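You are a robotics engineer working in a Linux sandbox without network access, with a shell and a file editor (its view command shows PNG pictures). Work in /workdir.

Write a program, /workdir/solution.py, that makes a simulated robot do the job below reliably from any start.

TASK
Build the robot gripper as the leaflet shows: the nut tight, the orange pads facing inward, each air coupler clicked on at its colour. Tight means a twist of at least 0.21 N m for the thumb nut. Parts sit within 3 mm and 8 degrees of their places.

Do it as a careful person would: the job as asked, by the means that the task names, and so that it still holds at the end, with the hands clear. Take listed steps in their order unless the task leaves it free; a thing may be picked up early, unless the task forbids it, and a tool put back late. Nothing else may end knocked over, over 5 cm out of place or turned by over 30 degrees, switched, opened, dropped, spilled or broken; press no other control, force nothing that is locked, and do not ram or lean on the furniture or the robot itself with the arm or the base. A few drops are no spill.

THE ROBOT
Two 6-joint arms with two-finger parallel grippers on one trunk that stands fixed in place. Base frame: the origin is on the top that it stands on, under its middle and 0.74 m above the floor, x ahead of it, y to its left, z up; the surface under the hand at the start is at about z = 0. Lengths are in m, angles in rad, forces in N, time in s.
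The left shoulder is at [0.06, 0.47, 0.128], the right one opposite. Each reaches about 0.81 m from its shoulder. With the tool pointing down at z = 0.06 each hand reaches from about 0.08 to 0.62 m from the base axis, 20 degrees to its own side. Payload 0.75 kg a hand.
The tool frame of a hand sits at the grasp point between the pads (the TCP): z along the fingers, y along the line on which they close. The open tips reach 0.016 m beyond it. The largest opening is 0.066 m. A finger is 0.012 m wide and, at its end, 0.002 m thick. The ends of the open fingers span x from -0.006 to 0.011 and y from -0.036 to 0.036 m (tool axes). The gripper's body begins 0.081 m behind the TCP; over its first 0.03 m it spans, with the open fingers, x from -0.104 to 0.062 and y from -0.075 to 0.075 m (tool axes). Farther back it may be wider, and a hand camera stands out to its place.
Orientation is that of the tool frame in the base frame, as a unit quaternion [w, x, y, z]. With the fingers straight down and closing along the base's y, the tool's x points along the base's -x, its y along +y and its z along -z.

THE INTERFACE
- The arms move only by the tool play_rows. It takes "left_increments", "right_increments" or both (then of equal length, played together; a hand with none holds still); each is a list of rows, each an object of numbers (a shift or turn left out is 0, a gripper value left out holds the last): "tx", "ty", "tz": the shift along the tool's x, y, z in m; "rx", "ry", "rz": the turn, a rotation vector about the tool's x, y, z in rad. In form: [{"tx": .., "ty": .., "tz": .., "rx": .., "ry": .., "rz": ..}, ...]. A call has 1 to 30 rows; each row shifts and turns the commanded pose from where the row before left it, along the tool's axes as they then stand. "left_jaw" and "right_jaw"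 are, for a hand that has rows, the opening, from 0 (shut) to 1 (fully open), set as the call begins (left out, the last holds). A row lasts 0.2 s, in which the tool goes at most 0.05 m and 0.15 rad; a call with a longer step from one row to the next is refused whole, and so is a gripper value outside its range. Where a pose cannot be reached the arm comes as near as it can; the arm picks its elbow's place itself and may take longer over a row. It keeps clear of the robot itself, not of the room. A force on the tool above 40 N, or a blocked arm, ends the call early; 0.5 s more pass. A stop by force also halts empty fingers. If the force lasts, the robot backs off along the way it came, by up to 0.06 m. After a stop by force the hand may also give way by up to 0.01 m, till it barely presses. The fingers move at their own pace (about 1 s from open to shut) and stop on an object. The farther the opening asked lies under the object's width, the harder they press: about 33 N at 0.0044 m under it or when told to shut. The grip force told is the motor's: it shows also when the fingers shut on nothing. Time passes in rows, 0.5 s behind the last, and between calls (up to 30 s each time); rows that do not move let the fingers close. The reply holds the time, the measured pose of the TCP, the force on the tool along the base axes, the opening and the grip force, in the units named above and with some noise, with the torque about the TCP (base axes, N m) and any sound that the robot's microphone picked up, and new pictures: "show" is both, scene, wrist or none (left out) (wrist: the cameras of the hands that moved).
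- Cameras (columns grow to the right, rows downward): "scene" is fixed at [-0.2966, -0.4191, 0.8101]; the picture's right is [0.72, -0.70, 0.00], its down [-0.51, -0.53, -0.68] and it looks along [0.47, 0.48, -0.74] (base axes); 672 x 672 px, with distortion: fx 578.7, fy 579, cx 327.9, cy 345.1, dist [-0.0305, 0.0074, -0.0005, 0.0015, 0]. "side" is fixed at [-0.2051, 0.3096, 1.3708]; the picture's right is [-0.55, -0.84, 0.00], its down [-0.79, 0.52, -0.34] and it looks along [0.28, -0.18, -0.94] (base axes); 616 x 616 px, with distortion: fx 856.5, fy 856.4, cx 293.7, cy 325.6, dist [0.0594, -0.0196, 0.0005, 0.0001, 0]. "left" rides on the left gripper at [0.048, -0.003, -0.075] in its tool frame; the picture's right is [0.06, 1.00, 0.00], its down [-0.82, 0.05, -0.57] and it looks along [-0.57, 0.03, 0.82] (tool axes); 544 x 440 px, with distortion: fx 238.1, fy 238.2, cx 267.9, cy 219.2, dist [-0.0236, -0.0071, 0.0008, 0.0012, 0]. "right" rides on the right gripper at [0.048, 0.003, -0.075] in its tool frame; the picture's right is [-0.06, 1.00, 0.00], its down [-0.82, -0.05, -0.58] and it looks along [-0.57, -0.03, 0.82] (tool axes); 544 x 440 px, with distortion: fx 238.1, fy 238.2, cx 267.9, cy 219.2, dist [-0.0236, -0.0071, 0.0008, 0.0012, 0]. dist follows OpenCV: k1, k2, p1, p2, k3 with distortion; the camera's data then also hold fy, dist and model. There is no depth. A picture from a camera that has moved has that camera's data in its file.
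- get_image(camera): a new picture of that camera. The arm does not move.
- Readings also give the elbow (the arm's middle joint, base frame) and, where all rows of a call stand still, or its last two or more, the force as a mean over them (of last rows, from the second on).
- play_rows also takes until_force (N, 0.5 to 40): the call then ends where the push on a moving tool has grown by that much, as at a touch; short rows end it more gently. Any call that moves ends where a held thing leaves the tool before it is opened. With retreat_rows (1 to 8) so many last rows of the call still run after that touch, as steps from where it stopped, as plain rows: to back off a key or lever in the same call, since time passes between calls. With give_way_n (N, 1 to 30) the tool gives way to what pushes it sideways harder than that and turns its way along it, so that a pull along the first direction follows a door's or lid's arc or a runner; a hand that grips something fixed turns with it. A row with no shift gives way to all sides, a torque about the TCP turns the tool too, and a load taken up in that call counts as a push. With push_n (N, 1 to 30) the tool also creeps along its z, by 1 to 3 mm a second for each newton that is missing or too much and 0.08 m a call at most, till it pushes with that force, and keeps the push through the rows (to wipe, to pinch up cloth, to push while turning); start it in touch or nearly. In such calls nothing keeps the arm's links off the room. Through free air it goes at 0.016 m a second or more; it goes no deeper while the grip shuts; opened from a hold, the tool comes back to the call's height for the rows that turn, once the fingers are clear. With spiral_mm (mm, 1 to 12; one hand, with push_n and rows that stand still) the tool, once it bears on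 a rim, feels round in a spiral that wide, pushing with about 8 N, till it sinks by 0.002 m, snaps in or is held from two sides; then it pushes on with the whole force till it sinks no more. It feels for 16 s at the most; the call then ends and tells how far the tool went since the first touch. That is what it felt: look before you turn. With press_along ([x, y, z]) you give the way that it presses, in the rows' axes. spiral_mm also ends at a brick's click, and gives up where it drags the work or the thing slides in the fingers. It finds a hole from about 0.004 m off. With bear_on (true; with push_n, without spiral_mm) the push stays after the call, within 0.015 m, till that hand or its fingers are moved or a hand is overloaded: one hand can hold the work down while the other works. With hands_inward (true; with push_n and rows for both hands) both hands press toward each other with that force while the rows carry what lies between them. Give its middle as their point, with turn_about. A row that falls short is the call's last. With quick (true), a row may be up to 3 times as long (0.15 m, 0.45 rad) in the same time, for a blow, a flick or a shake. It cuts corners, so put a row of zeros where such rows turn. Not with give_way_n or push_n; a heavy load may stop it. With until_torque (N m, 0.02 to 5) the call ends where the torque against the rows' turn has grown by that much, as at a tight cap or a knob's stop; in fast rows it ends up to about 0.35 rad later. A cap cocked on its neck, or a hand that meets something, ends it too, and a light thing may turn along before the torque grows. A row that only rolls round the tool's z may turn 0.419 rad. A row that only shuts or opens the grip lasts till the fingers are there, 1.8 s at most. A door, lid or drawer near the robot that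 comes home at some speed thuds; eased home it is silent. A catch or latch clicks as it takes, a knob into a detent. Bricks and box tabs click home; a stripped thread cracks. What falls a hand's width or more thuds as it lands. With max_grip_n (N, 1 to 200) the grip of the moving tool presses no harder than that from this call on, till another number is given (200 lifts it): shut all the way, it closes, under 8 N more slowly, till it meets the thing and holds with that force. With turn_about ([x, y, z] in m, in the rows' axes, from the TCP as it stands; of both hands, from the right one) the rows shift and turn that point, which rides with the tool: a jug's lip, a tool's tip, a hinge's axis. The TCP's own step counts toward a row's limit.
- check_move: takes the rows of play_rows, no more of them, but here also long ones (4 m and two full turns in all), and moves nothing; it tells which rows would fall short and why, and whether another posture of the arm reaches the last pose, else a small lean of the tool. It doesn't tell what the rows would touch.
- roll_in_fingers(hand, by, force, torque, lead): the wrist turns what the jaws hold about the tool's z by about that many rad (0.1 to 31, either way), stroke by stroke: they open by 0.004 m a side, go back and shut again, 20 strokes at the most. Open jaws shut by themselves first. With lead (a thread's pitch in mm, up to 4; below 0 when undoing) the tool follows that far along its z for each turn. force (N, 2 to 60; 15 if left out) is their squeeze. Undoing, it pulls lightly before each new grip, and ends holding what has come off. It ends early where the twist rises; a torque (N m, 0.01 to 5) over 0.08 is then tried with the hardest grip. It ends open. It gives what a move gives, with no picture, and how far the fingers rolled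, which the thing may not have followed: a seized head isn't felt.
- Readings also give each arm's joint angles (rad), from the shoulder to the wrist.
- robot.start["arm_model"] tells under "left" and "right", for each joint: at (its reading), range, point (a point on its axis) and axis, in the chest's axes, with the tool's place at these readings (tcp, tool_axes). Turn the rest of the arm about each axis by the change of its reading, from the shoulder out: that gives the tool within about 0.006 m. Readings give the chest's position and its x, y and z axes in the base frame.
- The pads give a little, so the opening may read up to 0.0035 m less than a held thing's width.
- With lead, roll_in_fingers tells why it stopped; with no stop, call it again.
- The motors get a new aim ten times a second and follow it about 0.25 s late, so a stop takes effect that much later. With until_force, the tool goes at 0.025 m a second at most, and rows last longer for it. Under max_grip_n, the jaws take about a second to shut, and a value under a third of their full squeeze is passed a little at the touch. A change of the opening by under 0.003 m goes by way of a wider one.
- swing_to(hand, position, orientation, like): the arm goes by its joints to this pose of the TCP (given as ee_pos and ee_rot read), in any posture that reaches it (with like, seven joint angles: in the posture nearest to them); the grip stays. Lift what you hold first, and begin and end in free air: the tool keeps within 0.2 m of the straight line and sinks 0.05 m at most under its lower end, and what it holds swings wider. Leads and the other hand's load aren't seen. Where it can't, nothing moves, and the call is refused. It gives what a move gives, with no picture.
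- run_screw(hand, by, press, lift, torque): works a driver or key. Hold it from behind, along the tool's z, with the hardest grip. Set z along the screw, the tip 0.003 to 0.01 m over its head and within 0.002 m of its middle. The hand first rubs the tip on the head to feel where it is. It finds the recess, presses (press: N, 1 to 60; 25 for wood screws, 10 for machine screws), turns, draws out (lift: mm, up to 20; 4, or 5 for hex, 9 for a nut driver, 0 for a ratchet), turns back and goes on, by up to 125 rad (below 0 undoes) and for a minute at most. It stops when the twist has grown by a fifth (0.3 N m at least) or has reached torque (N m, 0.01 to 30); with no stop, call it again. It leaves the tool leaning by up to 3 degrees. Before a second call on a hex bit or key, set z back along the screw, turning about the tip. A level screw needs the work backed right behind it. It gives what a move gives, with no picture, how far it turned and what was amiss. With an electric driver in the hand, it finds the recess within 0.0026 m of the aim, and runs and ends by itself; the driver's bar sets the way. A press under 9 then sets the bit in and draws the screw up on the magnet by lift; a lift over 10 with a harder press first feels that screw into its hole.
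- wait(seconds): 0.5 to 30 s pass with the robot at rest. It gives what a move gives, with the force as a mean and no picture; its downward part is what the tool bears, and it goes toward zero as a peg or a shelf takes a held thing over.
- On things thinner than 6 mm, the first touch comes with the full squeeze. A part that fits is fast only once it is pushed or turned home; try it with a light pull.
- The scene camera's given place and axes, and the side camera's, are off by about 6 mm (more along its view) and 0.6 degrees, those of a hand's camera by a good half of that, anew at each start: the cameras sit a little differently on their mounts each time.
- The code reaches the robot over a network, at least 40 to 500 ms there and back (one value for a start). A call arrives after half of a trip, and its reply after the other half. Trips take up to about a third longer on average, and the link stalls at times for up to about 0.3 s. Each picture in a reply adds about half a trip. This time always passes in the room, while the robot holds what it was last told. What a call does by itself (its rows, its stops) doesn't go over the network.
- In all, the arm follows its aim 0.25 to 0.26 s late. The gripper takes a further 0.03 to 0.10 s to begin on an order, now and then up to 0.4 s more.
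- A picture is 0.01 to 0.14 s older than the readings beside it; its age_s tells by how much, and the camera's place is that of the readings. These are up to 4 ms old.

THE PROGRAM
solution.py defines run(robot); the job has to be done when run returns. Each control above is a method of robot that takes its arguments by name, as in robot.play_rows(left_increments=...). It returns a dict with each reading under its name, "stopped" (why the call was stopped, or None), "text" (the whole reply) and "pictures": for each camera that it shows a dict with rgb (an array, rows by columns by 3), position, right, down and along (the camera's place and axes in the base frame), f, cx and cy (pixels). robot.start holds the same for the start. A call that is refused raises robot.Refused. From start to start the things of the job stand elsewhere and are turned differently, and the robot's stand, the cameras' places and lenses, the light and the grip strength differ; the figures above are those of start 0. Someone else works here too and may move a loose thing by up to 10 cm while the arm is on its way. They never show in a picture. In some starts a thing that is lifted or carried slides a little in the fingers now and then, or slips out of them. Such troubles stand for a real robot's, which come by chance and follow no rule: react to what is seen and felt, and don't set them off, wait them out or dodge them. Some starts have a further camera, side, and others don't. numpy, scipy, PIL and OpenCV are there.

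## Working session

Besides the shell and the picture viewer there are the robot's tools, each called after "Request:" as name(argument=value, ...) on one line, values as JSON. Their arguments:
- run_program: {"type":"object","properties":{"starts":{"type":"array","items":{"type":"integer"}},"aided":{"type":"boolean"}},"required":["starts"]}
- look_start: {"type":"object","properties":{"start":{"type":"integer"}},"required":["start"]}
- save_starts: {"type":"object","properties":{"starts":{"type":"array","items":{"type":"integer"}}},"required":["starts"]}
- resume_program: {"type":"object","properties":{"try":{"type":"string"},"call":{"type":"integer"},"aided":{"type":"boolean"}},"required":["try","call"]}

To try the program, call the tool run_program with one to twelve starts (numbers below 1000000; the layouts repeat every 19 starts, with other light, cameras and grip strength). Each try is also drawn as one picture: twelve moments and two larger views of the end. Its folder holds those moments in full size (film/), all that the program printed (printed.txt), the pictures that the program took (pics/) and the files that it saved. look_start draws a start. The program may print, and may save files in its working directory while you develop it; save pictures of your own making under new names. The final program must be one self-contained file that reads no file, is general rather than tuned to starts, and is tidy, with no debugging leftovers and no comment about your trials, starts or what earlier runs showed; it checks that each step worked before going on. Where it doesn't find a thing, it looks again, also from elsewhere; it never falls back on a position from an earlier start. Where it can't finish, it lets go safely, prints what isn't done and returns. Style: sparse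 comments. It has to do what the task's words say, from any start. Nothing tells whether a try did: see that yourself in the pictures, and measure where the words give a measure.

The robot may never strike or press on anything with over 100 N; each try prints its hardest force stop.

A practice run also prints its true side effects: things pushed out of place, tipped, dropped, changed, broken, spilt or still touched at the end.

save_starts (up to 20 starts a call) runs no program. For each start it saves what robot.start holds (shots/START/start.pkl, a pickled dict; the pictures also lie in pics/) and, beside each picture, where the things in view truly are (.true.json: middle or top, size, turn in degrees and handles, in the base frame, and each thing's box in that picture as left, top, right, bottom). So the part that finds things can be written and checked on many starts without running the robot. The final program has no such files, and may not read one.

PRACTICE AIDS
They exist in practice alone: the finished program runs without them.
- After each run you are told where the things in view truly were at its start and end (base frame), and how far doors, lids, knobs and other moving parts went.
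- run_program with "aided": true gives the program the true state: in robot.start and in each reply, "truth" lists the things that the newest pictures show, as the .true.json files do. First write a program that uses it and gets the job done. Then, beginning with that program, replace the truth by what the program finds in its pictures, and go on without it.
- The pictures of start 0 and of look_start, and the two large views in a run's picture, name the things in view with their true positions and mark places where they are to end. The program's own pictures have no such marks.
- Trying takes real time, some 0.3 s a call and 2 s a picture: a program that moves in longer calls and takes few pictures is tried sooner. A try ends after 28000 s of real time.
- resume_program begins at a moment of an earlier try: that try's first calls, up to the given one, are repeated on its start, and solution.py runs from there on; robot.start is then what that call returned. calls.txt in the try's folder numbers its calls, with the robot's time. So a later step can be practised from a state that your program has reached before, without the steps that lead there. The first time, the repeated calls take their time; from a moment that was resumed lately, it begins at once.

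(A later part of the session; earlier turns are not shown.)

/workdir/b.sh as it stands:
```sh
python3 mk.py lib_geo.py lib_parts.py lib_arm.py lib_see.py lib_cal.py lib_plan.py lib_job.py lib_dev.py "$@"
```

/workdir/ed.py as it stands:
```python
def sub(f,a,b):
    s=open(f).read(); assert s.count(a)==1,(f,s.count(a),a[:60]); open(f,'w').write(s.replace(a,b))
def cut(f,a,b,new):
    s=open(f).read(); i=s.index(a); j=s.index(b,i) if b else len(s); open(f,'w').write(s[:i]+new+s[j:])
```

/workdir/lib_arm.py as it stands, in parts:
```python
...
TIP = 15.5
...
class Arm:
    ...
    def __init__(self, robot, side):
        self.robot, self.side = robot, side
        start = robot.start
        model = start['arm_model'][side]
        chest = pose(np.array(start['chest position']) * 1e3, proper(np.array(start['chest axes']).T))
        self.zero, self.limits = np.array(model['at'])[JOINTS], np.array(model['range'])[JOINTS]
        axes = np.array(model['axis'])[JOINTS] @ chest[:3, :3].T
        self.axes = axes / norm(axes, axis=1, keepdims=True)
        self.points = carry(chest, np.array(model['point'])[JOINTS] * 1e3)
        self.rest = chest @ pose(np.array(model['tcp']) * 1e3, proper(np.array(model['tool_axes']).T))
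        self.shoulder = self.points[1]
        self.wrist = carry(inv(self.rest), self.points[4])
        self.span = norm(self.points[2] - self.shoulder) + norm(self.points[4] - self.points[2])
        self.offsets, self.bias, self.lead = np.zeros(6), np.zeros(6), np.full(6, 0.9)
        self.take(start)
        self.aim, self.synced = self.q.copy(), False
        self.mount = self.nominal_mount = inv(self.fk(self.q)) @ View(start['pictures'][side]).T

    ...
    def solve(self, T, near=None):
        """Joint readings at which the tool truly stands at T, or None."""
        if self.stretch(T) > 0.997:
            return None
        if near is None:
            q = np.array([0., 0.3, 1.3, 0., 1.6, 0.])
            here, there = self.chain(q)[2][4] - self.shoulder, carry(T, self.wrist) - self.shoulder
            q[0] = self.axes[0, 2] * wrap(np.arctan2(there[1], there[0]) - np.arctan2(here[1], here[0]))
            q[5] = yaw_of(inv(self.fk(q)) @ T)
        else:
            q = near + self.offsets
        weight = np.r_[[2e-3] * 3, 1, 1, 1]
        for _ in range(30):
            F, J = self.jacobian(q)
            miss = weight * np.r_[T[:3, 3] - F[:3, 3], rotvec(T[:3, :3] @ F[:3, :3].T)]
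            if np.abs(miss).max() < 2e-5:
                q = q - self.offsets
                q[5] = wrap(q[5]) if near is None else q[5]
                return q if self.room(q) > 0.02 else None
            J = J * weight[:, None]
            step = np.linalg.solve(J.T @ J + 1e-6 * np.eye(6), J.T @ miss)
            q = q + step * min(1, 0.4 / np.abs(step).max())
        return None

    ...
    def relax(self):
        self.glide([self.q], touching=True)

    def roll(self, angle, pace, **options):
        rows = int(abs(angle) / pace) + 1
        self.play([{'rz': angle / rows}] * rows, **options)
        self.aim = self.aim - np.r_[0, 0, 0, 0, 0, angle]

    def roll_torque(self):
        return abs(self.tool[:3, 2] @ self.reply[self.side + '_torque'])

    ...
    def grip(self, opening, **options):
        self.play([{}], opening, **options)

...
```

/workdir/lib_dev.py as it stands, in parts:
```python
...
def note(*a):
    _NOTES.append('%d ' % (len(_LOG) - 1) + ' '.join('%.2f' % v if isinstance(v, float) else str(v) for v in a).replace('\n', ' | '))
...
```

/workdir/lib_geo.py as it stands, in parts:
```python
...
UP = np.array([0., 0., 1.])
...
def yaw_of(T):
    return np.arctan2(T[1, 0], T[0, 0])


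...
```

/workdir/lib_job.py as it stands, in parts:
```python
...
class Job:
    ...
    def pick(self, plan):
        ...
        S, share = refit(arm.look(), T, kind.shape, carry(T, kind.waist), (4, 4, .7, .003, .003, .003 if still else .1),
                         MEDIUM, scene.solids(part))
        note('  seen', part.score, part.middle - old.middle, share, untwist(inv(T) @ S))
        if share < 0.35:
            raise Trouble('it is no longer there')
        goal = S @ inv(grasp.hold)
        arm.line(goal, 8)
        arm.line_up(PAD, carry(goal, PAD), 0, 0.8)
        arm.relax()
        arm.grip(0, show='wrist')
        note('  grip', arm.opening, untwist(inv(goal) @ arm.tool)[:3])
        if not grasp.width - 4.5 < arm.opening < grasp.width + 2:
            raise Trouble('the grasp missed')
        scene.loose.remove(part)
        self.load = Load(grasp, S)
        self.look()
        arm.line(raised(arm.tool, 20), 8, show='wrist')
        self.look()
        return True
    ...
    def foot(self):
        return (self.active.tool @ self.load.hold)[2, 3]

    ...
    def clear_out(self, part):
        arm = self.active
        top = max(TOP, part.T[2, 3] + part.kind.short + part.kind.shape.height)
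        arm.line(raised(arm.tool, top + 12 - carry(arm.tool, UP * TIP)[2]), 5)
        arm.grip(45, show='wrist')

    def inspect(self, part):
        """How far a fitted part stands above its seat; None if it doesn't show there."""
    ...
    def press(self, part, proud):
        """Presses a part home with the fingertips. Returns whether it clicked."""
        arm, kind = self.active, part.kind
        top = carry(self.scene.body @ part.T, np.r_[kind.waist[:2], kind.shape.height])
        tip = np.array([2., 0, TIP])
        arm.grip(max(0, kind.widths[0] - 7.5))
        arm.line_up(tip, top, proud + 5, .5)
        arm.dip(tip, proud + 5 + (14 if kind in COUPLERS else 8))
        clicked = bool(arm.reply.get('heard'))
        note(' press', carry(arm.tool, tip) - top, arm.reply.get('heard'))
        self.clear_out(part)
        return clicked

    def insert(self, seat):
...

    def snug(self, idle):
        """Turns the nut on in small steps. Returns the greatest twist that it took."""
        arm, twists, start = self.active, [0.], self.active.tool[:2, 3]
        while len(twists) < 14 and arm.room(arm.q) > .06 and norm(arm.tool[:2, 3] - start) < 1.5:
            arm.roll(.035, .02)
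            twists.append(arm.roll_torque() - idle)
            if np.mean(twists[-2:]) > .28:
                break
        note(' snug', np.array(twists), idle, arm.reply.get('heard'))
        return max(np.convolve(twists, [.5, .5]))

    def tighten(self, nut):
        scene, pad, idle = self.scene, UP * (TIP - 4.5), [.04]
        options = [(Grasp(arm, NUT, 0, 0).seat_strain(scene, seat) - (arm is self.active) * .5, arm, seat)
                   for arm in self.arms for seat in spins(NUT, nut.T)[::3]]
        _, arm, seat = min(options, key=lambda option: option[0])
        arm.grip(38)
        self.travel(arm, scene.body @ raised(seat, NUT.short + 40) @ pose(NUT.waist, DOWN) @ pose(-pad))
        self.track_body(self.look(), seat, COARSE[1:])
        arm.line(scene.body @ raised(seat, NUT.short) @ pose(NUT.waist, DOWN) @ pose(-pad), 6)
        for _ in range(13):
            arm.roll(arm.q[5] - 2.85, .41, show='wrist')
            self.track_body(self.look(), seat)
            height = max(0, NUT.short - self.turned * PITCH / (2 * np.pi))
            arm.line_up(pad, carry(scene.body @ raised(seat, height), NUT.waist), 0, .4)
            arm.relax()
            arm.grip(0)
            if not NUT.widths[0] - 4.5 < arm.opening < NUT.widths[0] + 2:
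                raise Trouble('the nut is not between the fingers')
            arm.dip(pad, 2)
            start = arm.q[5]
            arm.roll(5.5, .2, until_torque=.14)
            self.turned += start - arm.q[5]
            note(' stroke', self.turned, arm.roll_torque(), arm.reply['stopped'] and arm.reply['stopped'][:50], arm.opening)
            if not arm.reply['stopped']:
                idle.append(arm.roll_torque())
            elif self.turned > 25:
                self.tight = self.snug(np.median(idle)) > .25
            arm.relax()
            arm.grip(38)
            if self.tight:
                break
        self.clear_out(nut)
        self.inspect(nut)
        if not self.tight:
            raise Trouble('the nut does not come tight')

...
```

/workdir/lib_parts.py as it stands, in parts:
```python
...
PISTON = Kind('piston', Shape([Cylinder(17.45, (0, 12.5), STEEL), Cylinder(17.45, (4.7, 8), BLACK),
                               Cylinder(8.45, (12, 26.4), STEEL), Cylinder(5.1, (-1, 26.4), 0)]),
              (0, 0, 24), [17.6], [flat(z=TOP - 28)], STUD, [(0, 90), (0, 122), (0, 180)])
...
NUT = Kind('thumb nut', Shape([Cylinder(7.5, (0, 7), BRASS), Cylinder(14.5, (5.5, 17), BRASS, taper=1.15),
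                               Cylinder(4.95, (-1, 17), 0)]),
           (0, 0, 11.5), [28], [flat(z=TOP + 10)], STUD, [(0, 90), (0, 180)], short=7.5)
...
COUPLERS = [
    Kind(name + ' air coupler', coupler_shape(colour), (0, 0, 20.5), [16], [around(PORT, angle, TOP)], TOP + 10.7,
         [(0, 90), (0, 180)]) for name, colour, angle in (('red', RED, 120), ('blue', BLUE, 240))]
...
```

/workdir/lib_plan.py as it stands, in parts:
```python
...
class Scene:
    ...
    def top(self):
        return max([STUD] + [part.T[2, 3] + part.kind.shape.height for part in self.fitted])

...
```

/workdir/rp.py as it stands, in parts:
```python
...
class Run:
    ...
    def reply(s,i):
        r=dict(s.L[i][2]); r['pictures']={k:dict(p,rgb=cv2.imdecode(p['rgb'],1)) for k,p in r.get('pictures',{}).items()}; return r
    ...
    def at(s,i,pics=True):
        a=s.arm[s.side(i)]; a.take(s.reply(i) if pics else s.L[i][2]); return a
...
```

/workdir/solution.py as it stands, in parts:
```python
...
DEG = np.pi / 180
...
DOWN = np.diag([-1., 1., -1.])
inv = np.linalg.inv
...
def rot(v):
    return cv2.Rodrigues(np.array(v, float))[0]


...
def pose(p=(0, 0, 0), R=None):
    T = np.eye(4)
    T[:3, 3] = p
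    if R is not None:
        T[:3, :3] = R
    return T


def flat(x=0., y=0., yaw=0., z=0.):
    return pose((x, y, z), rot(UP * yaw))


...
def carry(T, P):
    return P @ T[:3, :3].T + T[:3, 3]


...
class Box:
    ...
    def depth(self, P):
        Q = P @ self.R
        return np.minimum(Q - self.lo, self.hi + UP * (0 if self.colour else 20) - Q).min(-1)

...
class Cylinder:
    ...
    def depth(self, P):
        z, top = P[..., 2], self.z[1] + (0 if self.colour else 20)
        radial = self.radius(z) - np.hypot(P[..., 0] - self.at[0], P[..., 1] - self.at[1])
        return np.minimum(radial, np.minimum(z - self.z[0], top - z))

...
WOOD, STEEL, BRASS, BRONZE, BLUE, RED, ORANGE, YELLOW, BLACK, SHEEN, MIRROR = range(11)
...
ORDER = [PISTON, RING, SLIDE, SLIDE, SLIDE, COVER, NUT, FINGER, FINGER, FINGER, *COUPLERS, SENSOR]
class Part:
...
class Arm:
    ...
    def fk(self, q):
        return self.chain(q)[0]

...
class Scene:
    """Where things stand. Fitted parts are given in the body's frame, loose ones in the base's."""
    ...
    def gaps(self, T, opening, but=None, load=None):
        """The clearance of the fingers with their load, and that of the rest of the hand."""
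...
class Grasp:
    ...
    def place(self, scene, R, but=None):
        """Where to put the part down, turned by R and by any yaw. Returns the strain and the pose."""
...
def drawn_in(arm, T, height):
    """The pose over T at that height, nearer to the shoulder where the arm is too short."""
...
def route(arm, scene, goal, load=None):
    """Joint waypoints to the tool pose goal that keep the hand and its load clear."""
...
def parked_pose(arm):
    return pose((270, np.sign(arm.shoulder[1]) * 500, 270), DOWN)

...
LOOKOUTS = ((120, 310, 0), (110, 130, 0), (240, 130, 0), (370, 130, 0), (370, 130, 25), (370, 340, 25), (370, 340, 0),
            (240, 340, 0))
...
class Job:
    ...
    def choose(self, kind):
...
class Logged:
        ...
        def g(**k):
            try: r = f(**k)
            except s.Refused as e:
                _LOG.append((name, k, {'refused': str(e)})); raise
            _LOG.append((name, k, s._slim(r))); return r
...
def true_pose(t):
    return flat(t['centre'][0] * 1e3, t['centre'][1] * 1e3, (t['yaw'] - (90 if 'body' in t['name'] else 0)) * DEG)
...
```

```bash
cd /workdir && cat > t2.py <<'E'
import sys,pickle,time,json
exec(open('solution.py').read())
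KINDS={k.name:k for k in ORDER}
class FakeTable:
    def __init__(s,c): s.clutter=c
    def room_at(s,p): return min([200]+[-b.depth(carry(inv(T),np.r_[p[:2],5])) for T,b in s.clutter])
def load(i):
    S=pickle.load(open(f'shots/{i}/start.pkl','rb')); th={}
    for c in ('scene','side'):
        try:
            for t in json.load(open(f'shots/{i}/pics/000_{c}.true.json'))['things']: th[(t['name'],tuple(t.get('centre',())))]=t
        except FileNotFoundError: pass
    class R: start=S
    job=Job(R); true=Scene(job.arms); cl=[]
    for t in th.values():
        if 'centre' not in t: continue
        T=true_pose(t)
        if 'body' in t['name']: true.body=T
        elif t['name'] in KINDS: true.loose.append(Part(KINDS[t['name']],T))
        elif 'leaflet' in t['name']: cl.append((T @ flat(yaw=np.pi / 2) @ pose((-105, 0, 0), rot([0, .537, 0])), Box((0, 200), (-212, 212), (0, 310), STEEL)))
        elif 'size' in t and t['centre'][2] > 0 and t['size'][2] > .03: cl.append((T, Box(np.array([-500, 500]) * t['size'][0], np.array([-500, 500]) * t['size'][1], (0, t['size'][2] * 1e3), STEEL)))
    true.table=FakeTable(cl); return job,true
if __name__=='__main__':
  for i in map(int,sys.argv[1:]):
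    job,scene=load(i); worst=[]; t0=time.process_time()
    for arm in job.arms:
        side=np.sign(arm.shoulder[1]); g=[]
        for T in [parked_pose(arm)]+[drawn_in(arm,pose((x,y*side,240),rot([0,-l*DEG,0])@DOWN),0) for x,y,l in LOOKOUTS]+[parked_pose(arm)]:
            for q in route(arm,job.scene,T):
                g.append(min(min(scene.gaps(arm.fk(arm.q+u*(q-arm.q)),66)) for u in np.linspace(0,1,15))); arm.q=q
        worst.append((int(min(g)),int(np.argmin(g))))
    job.scene=scene; out=[]
    for kind in ORDER:
        for _ in range(3):
            try: plan=job.choose(kind)
            except Trouble as t: out.append('NONE(%s)'%t); break
            out.append('%s%.1f%s'%(plan.grasp.arm.side[0],plan.cost,'/%d'%round(plan.grasp.lean/DEG) if plan.grasp.lean else '')+('' if plan.seat is not None else '->(%d,%d)'%tuple(plan.place[:2,3])))
            scene.loose.remove(plan.part)
            if plan.seat is not None: scene.fitted.append(Part(kind,plan.seat)); break
            scene.loose.append(Part(kind,plan.place))
    print(i,worst,' '.join(out),'%.0fs'%(time.process_time()-t0),flush=True)
E
python3 t2.py 0 1 2 3 4 5 6 7 8 9 > o1.txt 2>&1 & python3 t2.py 10 11 12 13 14 15 16 17 18 > o2.txt 2>&1; wait; cat o1.txt o2.txt | cut -c1-220
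```

```text
0 [(73, 1), (73, 1)] l3.7 l3.0 r0.5 l0.5 r1.5 l1.1 r0.1 l0.0 r0.0 r1.1 r1.5 r1.5 r2.2 4s
1 [(73, 1), (73, 1)] l3.8 l3.0 l1.0 l1.3 l1.5 l1.1 l0.1 r1.0 r1.4 r2.2/-12 r1.4 r4.3/-12 r2.2 4s
2 [(73, 1), (73, 1)] r3.8/12 l3.0 l0.5 r2.5 l3.1 l1.1 l1.3 r0.0 r1.1 r4.0/-12 r3.7/-12 r1.9 r2.2 5s
3 [(73, 1), (73, 1)] l3.7 l3.0 r0.9 l1.2 l1.5 l1.1 r0.1 r0.0 r0.0 l1.5 r1.4 r1.4 r2.3 4s
4 [(72, 0), (66, 7)] l3.7 r3.3 l0.5 l1.5 l1.5 l1.1 l0.1 r1.0 l1.7 r2.8/-12 r1.4 r4.9/-12 r2.5 4s
5 [(73, 1), (73, 1)] r3.9/12 l3.0 l0.5 l0.5 l1.3 l2.7 l0.1 r0.1 r1.0 l2.9/-12 r4.0/-12 r1.5 l3.0 5s
6 [(73, 1), (73, 1)] l3.7 l3.0 l0.5 r0.7 l2.3 l1.1 l0.1 r0.7 r1.3 r4.2/-24 r4.3/-12 r1.5 r4.9/-12 5s
7 [(46, 4), (53, 4)] l3.8/12 l3.4 l1.5 l3.5/12 r5.9/12 l1.5 l0.5 r0.0 r0.4 r1.0 r2.1 r1.4 r2.8 6s
8 [(73, 1), (73, 1)] r4.0/12 l4.1/-12 l0.7 l3.9/-12 l6.5/-24 l2.6 l1.7 r0.0 r1.7 l2.0 r1.5 r1.3 r2.2 6s
9 [(73, 1), (73, 1)] l3.7 l3.0 l0.5 l0.5 l0.5 l1.1 l0.1 l0.1 r1.9/12 l2.5/12 r2.6/12 l1.4 r0.2->(254,-50) l2.9 9s
10 [(73, 1), (73, 1)] r3.9/12 l3.9/-12 l0.5 l1.2 r1.5 l2.0 l1.1 r0.4 l0.9 r3.8/-24 r4.3/-12 r1.5 r4.6/-12 5s
11 [(73, 1), (73, 1)] r3.7 l3.0 l0.6 r1.5 l1.8 l1.1 l0.3 r0.0 r0.0 l0.7 r1.4 r1.4 r2.2 4s
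12 [(73, 1), (73, 1)] r5.1/-12 l5.0/24 r0.5 l5.5/-24 l0.0->(279,48) r2.2 l4.3/24 l3.4/-12 r0.0 r0.0 r1.0 r1.4 r1.4 r3.3 5s
13 [(73, 1), (73, 1)] l3.8/12 l3.6 l0.5 l1.3 r1.8 r1.1 l0.7 r0.0 r0.0 r1.4 r1.4 r1.5 r2.2 4s
14 [(73, 1), (73, 1)] r4.2/-12 r3.0 l5.4/-12 l0.1->(279,-1) r1.5 l2.4/24->(280,-1) r1.9 r4.5/24 l4.2/-24 r0.0 r0.1 r1.0 r1.3 r1.3 r3.1 5s
15 [(73, 1), (73, 1)] l5.1/12 l5.2/24 r1.3 l2.5 l6.4/24 l4.2/12 l2.7/12 r0.0 r0.1 r1.7 r1.4 r1.4 r3.9/12 5s
16 [(73, 1), (73, 1)] r3.8/12 l3.3 l0.5 l1.5 l3.3 l1.1 l0.1 r0.0 r0.0 l1.4 r1.4 r1.4 r2.2 4s
17 [(73, 1), (73, 1)] r3.7 r3.5 l0.5 l2.3 l2.6/-12 l1.1 l0.1 r0.0 r0.0 r2.4 r1.5 r1.4 r2.2 4s
18 [(73, 1), (73, 1)] l3.7 l3.0 l0.5 r0.9 l2.2/-24->(280,98) l2.5 l1.1 l0.1 l0.0 r0.0 l1.9/-12 r1.4 r1.5 r2.2 4s
```

Request:
run_program(starts=[14,3], aided=true)

```text
start 14: the program ran to its end; ended at 1074 s after 566 calls; force stops 0; side effects: none; picture: runs/012_start14/film.png
truly, at the start (base frame, m): gripper body middle [0.368, -0.091, 0.038], turned 144.0 degrees; piston middle [0.354, 0.035, 0.014], turned 161.0 degrees; bronze ring middle [0.239, 0.01, 0.007], turned -143.0 degrees; jaw slide middle [0.106, 0.198, 0.013], turned 58.0 degrees; gripper finger middle [0.389, -0.293, 0.026], turned 23.0 degrees; jaw slide middle [0.575, 0.183, 0.013], turned 143.0 degrees; gripper finger middle [0.321, -0.211, 0.026], turned 159.0 degrees; jaw slide middle [0.512, 0.205, 0.013], turned -17.0 degrees; gripper finger middle [0.23, -0.172, 0.026], turned -169.0 degrees; round cover middle [0.297, 0.108, 0.005], turned -179.0 degrees; jaw sensor middle [0.369, -0.226, 0.021], turned -71.0 degrees; thumb nut middle [0.309, 0.345, 0.009], turned -58.0 degrees; blue air coupler middle [0.334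, -0.334, 0.014], turned 44.0 degrees; red air coupler middle [0.219, -0.426, 0.014], turned -12.0 degrees; gripper leaflet middle [0.6, -0.089, 0.133], turned -93.0 degrees
truly, at the end (base frame, m): gripper body middle [0.368, -0.091, 0.038], turned 144.0 degrees; piston middle [0.368, -0.091, 0.036], turned -167.0 degrees; bronze ring middle [0.368, -0.091, 0.043], turned 69.0 degrees; jaw slide middle [0.353, -0.057, 0.051], turned 114.0 degrees; gripper finger middle [0.389, -0.293, 0.026], turned 23.0 degrees; jaw slide middle [0.347, -0.121, 0.051], turned -126.0 degrees; gripper finger middle [0.321, -0.211, 0.026], turned 159.0 degrees; jaw slide middle [0.405, -0.094, 0.051], turned -6.0 degrees; gripper finger middle [0.23, -0.172, 0.026], turned -169.0 degrees; round cover middle [0.368, -0.09, 0.055], turned 74.0 degrees; jaw sensor middle [0.369, -0.226, 0.021], turned -71.0 degrees; thumb nut middle [0.368, -0.091, 0.076], turned -142.0 degrees; blue air coupler middle [0.334, -0.334, 0.014], turned 44.0 degrees; red air coupler middle [0.219, -0.426, 0.014], turned -12.0 degrees; carton of springs middle [0.59, 0.75, 0.388], turned -88.0 degrees; carton of clamps middle [0.59, 0.68, 0.055], turned -90.0 degrees
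gave up play_rows was refused: row 1 steps farther than a row can; nothing moved
real s 1756

start 3: the program ran to its end; ended at 1018 s after 605 calls; force stops 0; side effects: none; picture: runs/012_start3/film.png
truly, at the start (base frame, m): gripper body middle [0.174, -0.047, 0.038], turned 3.0 degrees; piston middle [0.106, 0.321, 0.014], turned 11.0 degrees; bronze ring middle [0.145, 0.095, 0.007], turned -135.0 degrees; jaw slide middle [0.305, 0.256, 0.013], turned -22.0 degrees; gripper finger middle [0.359, -0.171, 0.026], turned 75.0 degrees; jaw slide middle [0.413, 0.178, 0.013], turned -69.0 degrees; gripper finger middle [0.348, -0.251, 0.026], turned 107.0 degrees; jaw slide middle [0.37, -0.027, 0.013], turned 23.0 degrees; gripper finger middle [0.435, 0.075, 0.026], turned 44.0 degrees; round cover middle [0.273, 0.08, 0.005], turned 141.0 degrees; jaw sensor middle [0.427, -0.193, 0.021], turned -17.0 degrees; thumb nut middle [0.322, -0.091, 0.009], turned -144.0 degrees; blue air coupler middle [0.258, -0.147, 0.014], turned 131.0 degrees; red air coupler middle [0.37, -0.292, 0.014], turned 113.0 degrees; gripper leaflet middle [0.609, 0.027, 0.133], turned -99.0 degrees; parts bin middle [0.635, -0.47, 0.063], turned -90.0 degrees
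truly, at the end (base frame, m): gripper body middle [0.175, -0.05, 0.038], turned 2.0 degrees; piston middle [0.175, -0.05, 0.036], turned 54.0 degrees; bronze ring middle [0.175, -0.051, 0.043], turned -24.0 degrees; jaw slide middle [0.144, -0.069, 0.051], turned -148.0 degrees; gripper finger middle [0.174, -0.009, 0.076], turned 92.0 degrees; jaw slide middle [0.174, -0.015, 0.051], turned 92.0 degrees; gripper finger middle [0.212, -0.07, 0.076], turned -27.0 degrees; jaw slide middle [0.207, -0.068, 0.051], turned -28.0 degrees; gripper finger middle [0.14, -0.072, 0.076], turned -148.0 degrees; round cover middle [0.175, -0.051, 0.055], turned 92.0 degrees; jaw sensor middle [0.177, -0.097, 0.051], turned -125.0 degrees; thumb nut middle [0.175, -0.05, 0.068], turned 70.0 degrees; blue air coupler middle [0.134, -0.028, 0.064], turned -15.0 degrees; red air coupler middle [0.215, -0.026, 0.064], turned 144.0 degrees; parts bin middle [0.635, -0.47, 0.063], turned -90.0 degrees; carton of clamps middle [0.59, 0.73, 0.055], turned -90.0 degrees
real s 1803
```

```bash
cd /workdir && grep -E "PART|TROUBLE|DONE|UNSURE|press|snug|slid\?|calibrated|BODY|split|spiral|no view|GAVE" runs/012_start3/notes.txt | cut -c1-170
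```

```text
37 BODY 0.85 [158.65 -49.88   1.15 -82.74]
62 calibrated 12 0.52 [175.41 -49.57]
62 PART piston left 3.79 12.00 False 123.70
90  DONE 0.70 [ 0.18 -0.02 -0.45] T(r 0.0 a 90 foot 22 yaw 142 tilt 0) B[174. -47. -87.]
90 PART bronze ring left 3.03 0.00 False 180.60
115  DONE 0.74 [ 0.38  0.22 -1.25] T(r 0.0 a 90 foot 36 yaw 64 tilt 0) B[174. -47. -87.]
115 PART jaw slide right 0.73 0.00 False 101.00
142  DONE 0.82 [-0.88  0.63  2.83] T(r 35.8 a 60 foot 38 yaw 60 tilt 0) B[174. -47. -87.]
142 PART jaw slide left 1.30 0.00 False 223.60
175  DONE 0.73 [ 0.12  0.2  -1.45] T(r 36.1 a 301 foot 38 yaw 300 tilt 0) B[174. -47. -87.]
175 PART jaw slide left 1.50 0.00 False 309.70
189   slid? 0.78 [-0.09 -0.1  -0.91  0.01  0.19 -0.07]
190   slid? 0.71 [-1.62  0.32  1.96 -0.03  1.3   0.15]
191   slid? 0.69 [ 0.51 -0.72 -0.25  0.07  6.98  0.09]
204  DONE 0.72 [-0.39  0.2  -0.56] T(r 36.1 a 180 foot 38 yaw 180 tilt 0) B[174. -47. -87.]
204 PART round cover left 1.22 0.00 False 354.80
236  DONE 0.68 [-0.15 -0.55 -0.04] T(r 1.0 a 357 foot 50 yaw 180 tilt 0) B[174. -47. -87.]
236 PART thumb nut right 0.10 0.00 False 264.80
259  DONE 0.68 [0.4  0.08 7.78] T(r 0.0 a 90 foot 67 yaw 176 tilt 0) B[174. -47. -87.]
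265 TROUBLE play_rows was refused: row 1 steps farther than a row can; nothing moved None
301 BODY 0.87 [175.55 -47.56  -3.49 -86.66]
416  snug [0.   0.19 0.21 0.23 0.23 0.26 0.29 0.22 0.01] 0.06 None
421  DONE 0.60 [ 0.13 -0.04  0.67] T(r 0.0 a 0 foot 60 yaw 158 tilt 0) B[175. -50. -88.]
421 PART gripper finger right 0.00 0.00 False 474.90
447  DONE 0.86 [-0.24  0.19  0.3 ] T(r 41.2 a 59 foot 50 yaw 59 tilt 0) B[175. -50. -88.]
447 PART gripper finger right 0.00 0.00 False 776.20
473  DONE 0.93 [-0.59  0.03  0.47] T(r 41.0 a 179 foot 50 yaw 180 tilt 0) B[175. -50. -88.]
473 PART gripper finger left 2.87 0.00 False 739.60
498  DONE 0.68 [-0.36  0.36  0.46] T(r 41.3 a 300 foot 50 yaw 300 tilt 0) B[175. -50. -88.]
498 PART red air coupler right 1.35 0.00 False 819.80
546  DONE 0.64 [-0.45 -0.22  0.12] T(r 46.6 a 119 foot 50 yaw 232 tilt 0) B[175. -50. -88.]
546 PART blue air coupler right 1.35 0.00 False 924.30
572  DONE 0.71 [-0.73  0.01  1.43] T(r 46.5 a 240 foot 50 yaw 73 tilt 0) B[175. -50. -88.]
572 PART jaw sensor right 2.32 0.00 False 966.60
603  DONE 0.80 [ 0.04 -0.   -1.07] T(r 47.0 a 0 foot 30 yaw 323 tilt 0) B[175. -50. -88.]
```

```bash
cd /workdir && grep -E "PART|TROUBLE|DONE|UNSURE|press|snug|slid\?|calibrated|BODY|split|spiral|no view|GAVE|stroke" runs/012_start14/notes.txt | cut -c1-170 | head -50
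```

```text
37 BODY 0.84 [356.1  -81.3    5.81  48.86]
62 calibrated 12 0.46 [368.42 -90.74]
62 PART piston right 4.27 -12.00 False 107.40
92  DONE 0.78 [ 0.57 -0.56  0.63] T(r 0.0 a 180 foot 22 yaw 140 tilt 0) B[368. -91.  54.]
92 PART bronze ring right 3.04 0.00 False 190.80
118  DONE 0.78 [ 0.15 -0.15 -1.67] T(r 0.0 a 180 foot 36 yaw 15 tilt 0) B[368. -91.  54.]
118 PART jaw slide left 5.43 -12.00 False 146.80
144  DONE 0.80 [-0.28  0.17 -1.23] T(r 37.2 a 60 foot 38 yaw 60 tilt 0) B[368. -91.  54.]
144 PART jaw slide left 0.21 -12.00 [[  0.     0.     1.  ] |  [228.87 -74.46   0.  ]] 271.70
155   slid? 0.75 [-0.53  0.08  2.32  0.02 -0.36 -0.16]
162 PART jaw slide right 1.14 0.00 False 235.60
184  DONE 0.73 [-0.72  0.83  3.59] T(r 37.1 a 301 foot 38 yaw 300 tilt 0) B[368. -91.  54.]
187  press [ 0.37  0.15 -0.05] None
189  DONE 0.72 [-0.63  0.79  3.47] T(r 37.1 a 301 foot 38 yaw 300 tilt 0) B[368. -91.  54.]
196  press [ 0.81  1.34 -0.1 ] None
198  DONE 0.74 [-0.6   0.75  3.37] T(r 37.1 a 301 foot 38 yaw 300 tilt 0) B[368. -91.  54.]
198 UNSURE jaw slide
198 PART jaw slide left 1.73 23.99 [[  0.     0.     1.  ] |  [230.1  -76.25   0.  ]] 306.50
218 PART jaw slide right 1.50 0.00 False 363.50
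240  DONE 0.79 [ 0.71 -0.97  4.07] T(r 35.8 a 180 foot 38 yaw 180 tilt 0) B[368. -91.  54.]
245  press [0.95 0.38 0.53] None
247  DONE 0.72 [ 0.28 -0.24  0.17] T(r 36.6 a 181 foot 38 yaw 180 tilt 0) B[368. -91.  54.]
247 PART round cover right 4.60 24.00 False 442.30
273  DONE 0.86 [ 0.36 -0.29  0.42] T(r 1.0 a 36 foot 50 yaw 20 tilt 0) B[368. -91.  54.]
273 PART thumb nut left 4.21 -24.00 False 397.70
297  DONE 0.67 [0.75 0.06 6.9 ] T(r 0.0 a 180 foot 67 yaw 164 tilt 0) B[368. -91.  54.]
304 TROUBLE play_rows was refused: row 1 steps farther than a row can; nothing moved None
340 BODY 0.82 [367.76 -90.34   0.27  54.01]
347 TROUBLE play_rows was refused: row 1 steps farther than a row can; nothing moved None
383 BODY 0.81 [368.12 -90.27  -0.05  54.  ]
390 TROUBLE play_rows was refused: row 1 steps farther than a row can; nothing moved None
426 BODY 0.81 [372.86 -88.71  -1.18  53.98]
433 TROUBLE play_rows was refused: row 1 steps farther than a row can; nothing moved None
437 no view [ 110. -130.  240.] out of reach
467 BODY 0.83 [369.51 -89.78   0.19  54.13]
474 TROUBLE play_rows was refused: row 1 steps farther than a row can; nothing moved None
510 BODY 0.80 [368.4  -90.12   0.25  53.96]
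517 TROUBLE play_rows was refused: row 1 steps farther than a row can; nothing moved None
553 BODY 0.85 [369.04 -89.6   -0.26  53.89]
560 TROUBLE play_rows was refused: row 1 steps farther than a row can; nothing moved None
560 GAVE UP play_rows was refused: row 1 steps farther than a row can; nothing moved
```

```bash
cd /workdir && cat > q5.py <<'E'
import pickle,sys
L=pickle.load(open(f'runs/{sys.argv[1]}/log.pkl','rb'))
for i in range(int(sys.argv[2]),int(sys.argv[3])+1):
    n,k,r=L[i]; h=k.get('hand') or ('left' if 'left_increments' in k else 'right')
    rows=k.get(h+'_increments')
    print(i,n[:4],h[0],rows and len(rows),rows and {a:round(b,4) for a,b in rows[0].items()},{a:(round(v,2) if isinstance(v,float) else v) for a,v in k.items() if not isinstance(v,list) and a!='hand'},r.get('refused') or (r[h+'_joint angles'],r[h+'_width'],r['stopped'] and r['stopped'][:60]))
E
python3 q5.py 012_start14 301 304; python3 q5.py 012_start3 263 265; sed -n '/^30[0-9] /,/^421/p' runs/012_start3/notes.txt | grep -v -E "SURVEY|STOCK" | cut -c1-120 | tail -22
```

```text
301 play r 1 {} {'show': 'wrist'} ([0.866, 0.475, 0.0, 1.213, 0.063, 1.463, -1.028], 0.0382, None)
302 play r 8 {'tx': 0.0039, 'ty': 0.0003, 'tz': 0.0087, 'rx': -0.0089, 'ry': 0.0074, 'rz': 0.0145} {} ([0.862, 0.503, 0.0, 1.3, 0.061, 1.346, -1.028], 0.0382, None)
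303 play r 10 {'rz': np.float64(-0.3878)} {'show': 'wrist'} ([0.859, 0.503, 0.0, 1.309, 0.065, 1.339, -3.03], 0.0382, None)
304 play r 2 {'tx': 0.0009, 'ty': -0.004, 'tz': -0.0105, 'rx': -0.0017, 'ry': 0.0224, 'rz': 0.3958} {} row 1 steps farther than a row can; nothing moved
263 play r 9 {'tx': -0.0021, 'ty': -0.0027, 'tz': 0.0171, 'rx': 0.0264, 'ry': 0.0042, 'rz': 0.0121} {} ([1.299, 0.321, 0.0, 1.592, 0.024, 1.218, 1.353], 0.038, None)
264 play r 4 {'rz': np.float64(-0.3743)} {'show': 'wrist'} ([1.299, 0.326, 0.0, 1.592, 0.028, 1.223, -0.133], 0.038, None)
265 play r 2 {'tx': 0.0031, 'ty': 0.0024, 'tz': -0.0075, 'rx': -0.0339, 'ry': -0.0067, 'rz': -2.9792} {} row 1 steps farther than a row can; nothing moved
301 BODY 0.87 [175.55 -47.56  -3.49 -86.66]
304   body 0.76 [0.26 0.05 0.16]
306   body 0.75 [-0.54  0.36  0.13]
322  stroke 5.49 0.06 None 26.40
325   body 0.76 [ 0.15 -0.26 -0.1 ]
329  stroke 10.98 0.05 None 27.10
332   body 0.78 [ 0.03 -0.15  0.14]
339  stroke 16.46 0.06 None 26.40
342   body 0.80 [ 0.7  -2.13  0.28]
358  stroke 21.94 0.09 None 26.40
361   body 0.76 [ 0.35 -0.69  0.1 ]
370  stroke 27.42 0.05 None 27.40
373   body 0.75 [ 0.16 -0.21  0.15]
389  stroke 32.90 0.06 None 26.70
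392   body 0.70 [0.02 0.06 0.26]
408  stroke 38.13 0.22 stopped in row 28 (left hand): the torque grew by  26.70
416  snug [0.   0.19 0.21 0.23 0.23 0.26 0.29 0.22 0.01] 0.06 None
421   body 0.76 [-0.01  0.22  0.42]
```

```bash
cd /workdir && cat > q6.py <<'E'
from rp import *
R=Run(sys.argv[1]); p=UP*(TIP-4.5); prev=None
for i in range(int(sys.argv[2]),int(sys.argv[3])+1):
    if 'refused' in R.L[i][2]: continue
    a=R.at(i,False); k=R.L[i][1]; rows=k.get(a.side+'_increments') or [{}]
    print(i,len(rows),carry(a.tool,p).round(1),(a.q[:3]*1e3).round(1),a.opening,np.round([sum(r.get(c,0) for r in rows)*1e3 for c in('tx','ty','tz')],1),a.reply[a.side+'_contact_force'])
E
python3 q6.py 012_start3 339 358; python3 - <<'E'
import pickle,glob,numpy as np
for f in sorted(glob.glob('/workdir/runs/01[02]_start*/log.pkl')):
    L=pickle.load(open(f,'rb')); print(f[14:26],[float(np.median([r[h+'_grip_force'] for n,k,r in L if r.get(h+'_grip_force',0)>15] or [0])) for h in('left','right')],end='; ')
E
```

```text
339 28 [177.3 -53.6  77.5] [1379.2  718.9  946. ] 26.4 [0. 0. 0.] [-0.3, -0.7, 3.9]
340 2 [177.3 -53.6  77.5] [1379.2  719.3  945.1] 26.4 [ 3.3 -1.  -6.8] [0.0, 0.8, -0.1]
341 1 [176.8 -53.5  77.6] [1379.7  719.2  945.1] 38.3 [0. 0. 0.] [0.8, 0.1, -0.4]
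342 14 [177.9 -54.5  77.2] [1378.8  718.4  947.8] 38.3 [0. 0. 0.] [0.5, -3.1, 0.6]
343 2 [177.7 -52.4  76.7] [1379.   718.4  949.7] 38.3 [-1.9  3.8 -3.1] [1.3, -5.0, 1.2]
344 2 [177.6 -52.   75.5] [1380.7  717.7  954.9] 38.3 [-0.2  0.6  6.8] [0.8, -2.4, 0.8]
345 2 [177.6 -51.7  76.8] [1380.5  718.5  949.1] 38.3 [ 1.8 -0.7 -2.1] [-0.9, 3.6, -1.2]
346 2 [177.4 -51.5  74.3] [1380.8  725.5  945. ] 38.3 [-0.6  0.8  6.8] [-0.7, 4.9, -1.0]
347 2 [177.9 -52.   76.3] [1381.3  725.9  937.7] 38.3 [  0.3  -1.3 -14. ] [0.5, 1.9, -2.3]
348 2 [177.8 -53.3  79.9] [1382.6  725.8  925.8] 38.3 [0.2 0.5 6.1] [0.3, 5.6, -1.2]
349 2 [177.3 -52.2  75.1] [1383.8  736.4  923.1] 38.3 [-1.9  1.4  9.4] [-0.9, 2.5, -0.5]
350 2 [177.7 -52.4  75.9] [1383.2  737.4  918.5] 38.3 [ 1.9 -1.3 -8.7] [0.0, 1.2, 0.3]
351 2 [178.  -52.4  75.8] [1383.3  737.2  919.3] 38.3 [-1.8  0.7  2.2] [0.1, -1.7, 0.1]
352 2 [177.7 -51.9  75.6] [1383.7  738.   918.6] 38.3 [0.  0.  0.2] [0.3, -0.6, -0.1]
353 2 [177.4 -52.1  75.6] [1384.2  738.1  918.3] 38.3 [ 1.6 -0.8 -3. ] [0.7, -0.3, -1.0]
354 2 [177.3 -52.2  75.8] [1384.4  737.9  918.1] 38.3 [ 0.1 -0.  -0. ] [0.6, 0.4, -0.5]
355 2 [177.3 -52.3  75.9] [1384.4  737.7  918.1] 38.3 [-1.1 -3.3  0.1] [-0.4, -0.9, -0.1]
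356 1 [176.2 -52.9  75.9] [1386.3  737.4  918.4] 27.099999999999998 [0. 0. 0.] [-1.1, -1.3, -0.1]
357 6 [176.2 -52.9  75.9] [1385.6  740.2  913.3] 27.099999999999998 [0.5 1.8 8.2] [-1.6, 4.4, 1.9]
358 28 [176.2 -52.7  73.1] [1387.1  747.4  910.1] 26.4 [0. 0. 0.] [-0.1, 1.9, 3.4]
010_start0/l [32.9, 33.0]; 010_start1/l [33.0, 33.0]; 010_start10/ [32.9, 33.0]; 010_start11/ [33.0, 33.0]; 010_start12/ [26.0, 26.0]; 010_start15/ [32.95, 33.0]; 010_start2/l [22.0, 22.0]; 010_start4/l [31.0, 31.0]; 010_start5/l [33.0, 33.0]; 010_start6/l [33.0, 33.0]; 010_start7/l [32.0, 32.0]; 010_start8/l [26.0, 26.0]; 012_start14/ [25.0, 25.0]; 012_start3/l [28.0, 28.0]; 
```

```bash
cd /workdir && python3 - <<'E'
from ed import *
a='lib_arm.py'
sub(a,"""        self.aim = self.aim - np.r_[0, 0, 0, 0, 0, angle]
""","""        self.aim = self.aim + np.r_[0, 0, 0, 0, 0, self.sense * angle]
""")
sub(a,"""        self.shoulder = self.points[1]
""","""        self.shoulder, self.sense = self.points[1], np.sign(self.axes[5] @ self.rest[:3, 2])
""")
sub(a,"    def roll_torque(self):","""    def rolled(self):
        return self.sense * self.q[5]

    def roll_torque(self):""")
sub(a,"            q[5] = yaw_of(inv(self.fk(q)) @ T)","            q[5] = self.sense * yaw_of(inv(self.fk(q)) @ T)")
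j='lib_job.py'
sub(j,"arm.roll(arm.q[5] - 2.85, .41, show='wrist')","arm.roll(-2.85 - arm.rolled(), .41, show='wrist')")
sub(j,"start = arm.q[5]\n","start = arm.rolled()\n")
sub(j,"self.turned += start - arm.q[5]","self.turned += arm.rolled() - start")
sub(j,"NUT.waist), 0, .4)","NUT.waist), 0, .55)")
sub(j,"""                self.tight = self.snug(np.median(idle)) > .25
""","""                twists.append(self.snug(np.median(idle)))
                self.tight = max(twists) > (.27, .23, .21)[min(len(twists), 3) - 1]
""")
sub(j,"scene, pad, idle = self.scene, UP * (TIP - 4.5), [.04]","scene, pad, idle, twists = self.scene, UP * (TIP - 4.5), [.04], []")
sub(j,"""        note(' press', carry(arm.tool, tip) - top, arm.reply.get('heard'))
        self.clear_out(part)
        return clicked
""","""        proud = carry(arm.tool, tip)[2] - top[2]
        note(' press', carry(arm.tool, tip) - top, arm.reply.get('heard'))
        self.clear_out(part)
        return proud, clicked
""")
sub(j,"Presses a part home with the fingertips. Returns whether it clicked.","Presses a part home with the fingertips. Returns how far it stays above its seat, and whether it clicked.")
cut(j,"        arm.relax()\n        self.load = None\n        arm.grip(load.width + (3.5","    def snug",'''        felt = self.foot() - seat[2, 3] - kind.short
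        arm.relax()
        self.load = None
        arm.grip(load.width + (3.5 if kind is PISTON else 6))
        self.scene.fitted.append(part)
        self.clear_out(part)
        seen = self.inspect(part)
        if kind is NUT or seen is not None and seen < 3 and felt < 2 and (clicked or kind not in COUPLERS):
            return
        note('DOUBT', felt, seen, clicked)
        proud, click = self.press(part, max(seen or 0, felt, 0))
        if proud > 2 or kind in COUPLERS and not (clicked or click) or self.inspect(part) is None:
            note('UNSURE', kind.name)

''')
E
sh b.sh; python3 t2.py 3 | cut -c1-200
```

```text
3 [(73, 1), (73, 1)] l3.7 l3.0 r0.9 l1.2 l1.5 l1.1 r0.1 r0.0 r0.0 l1.5 r1.4 r1.4 r2.3 4s
```

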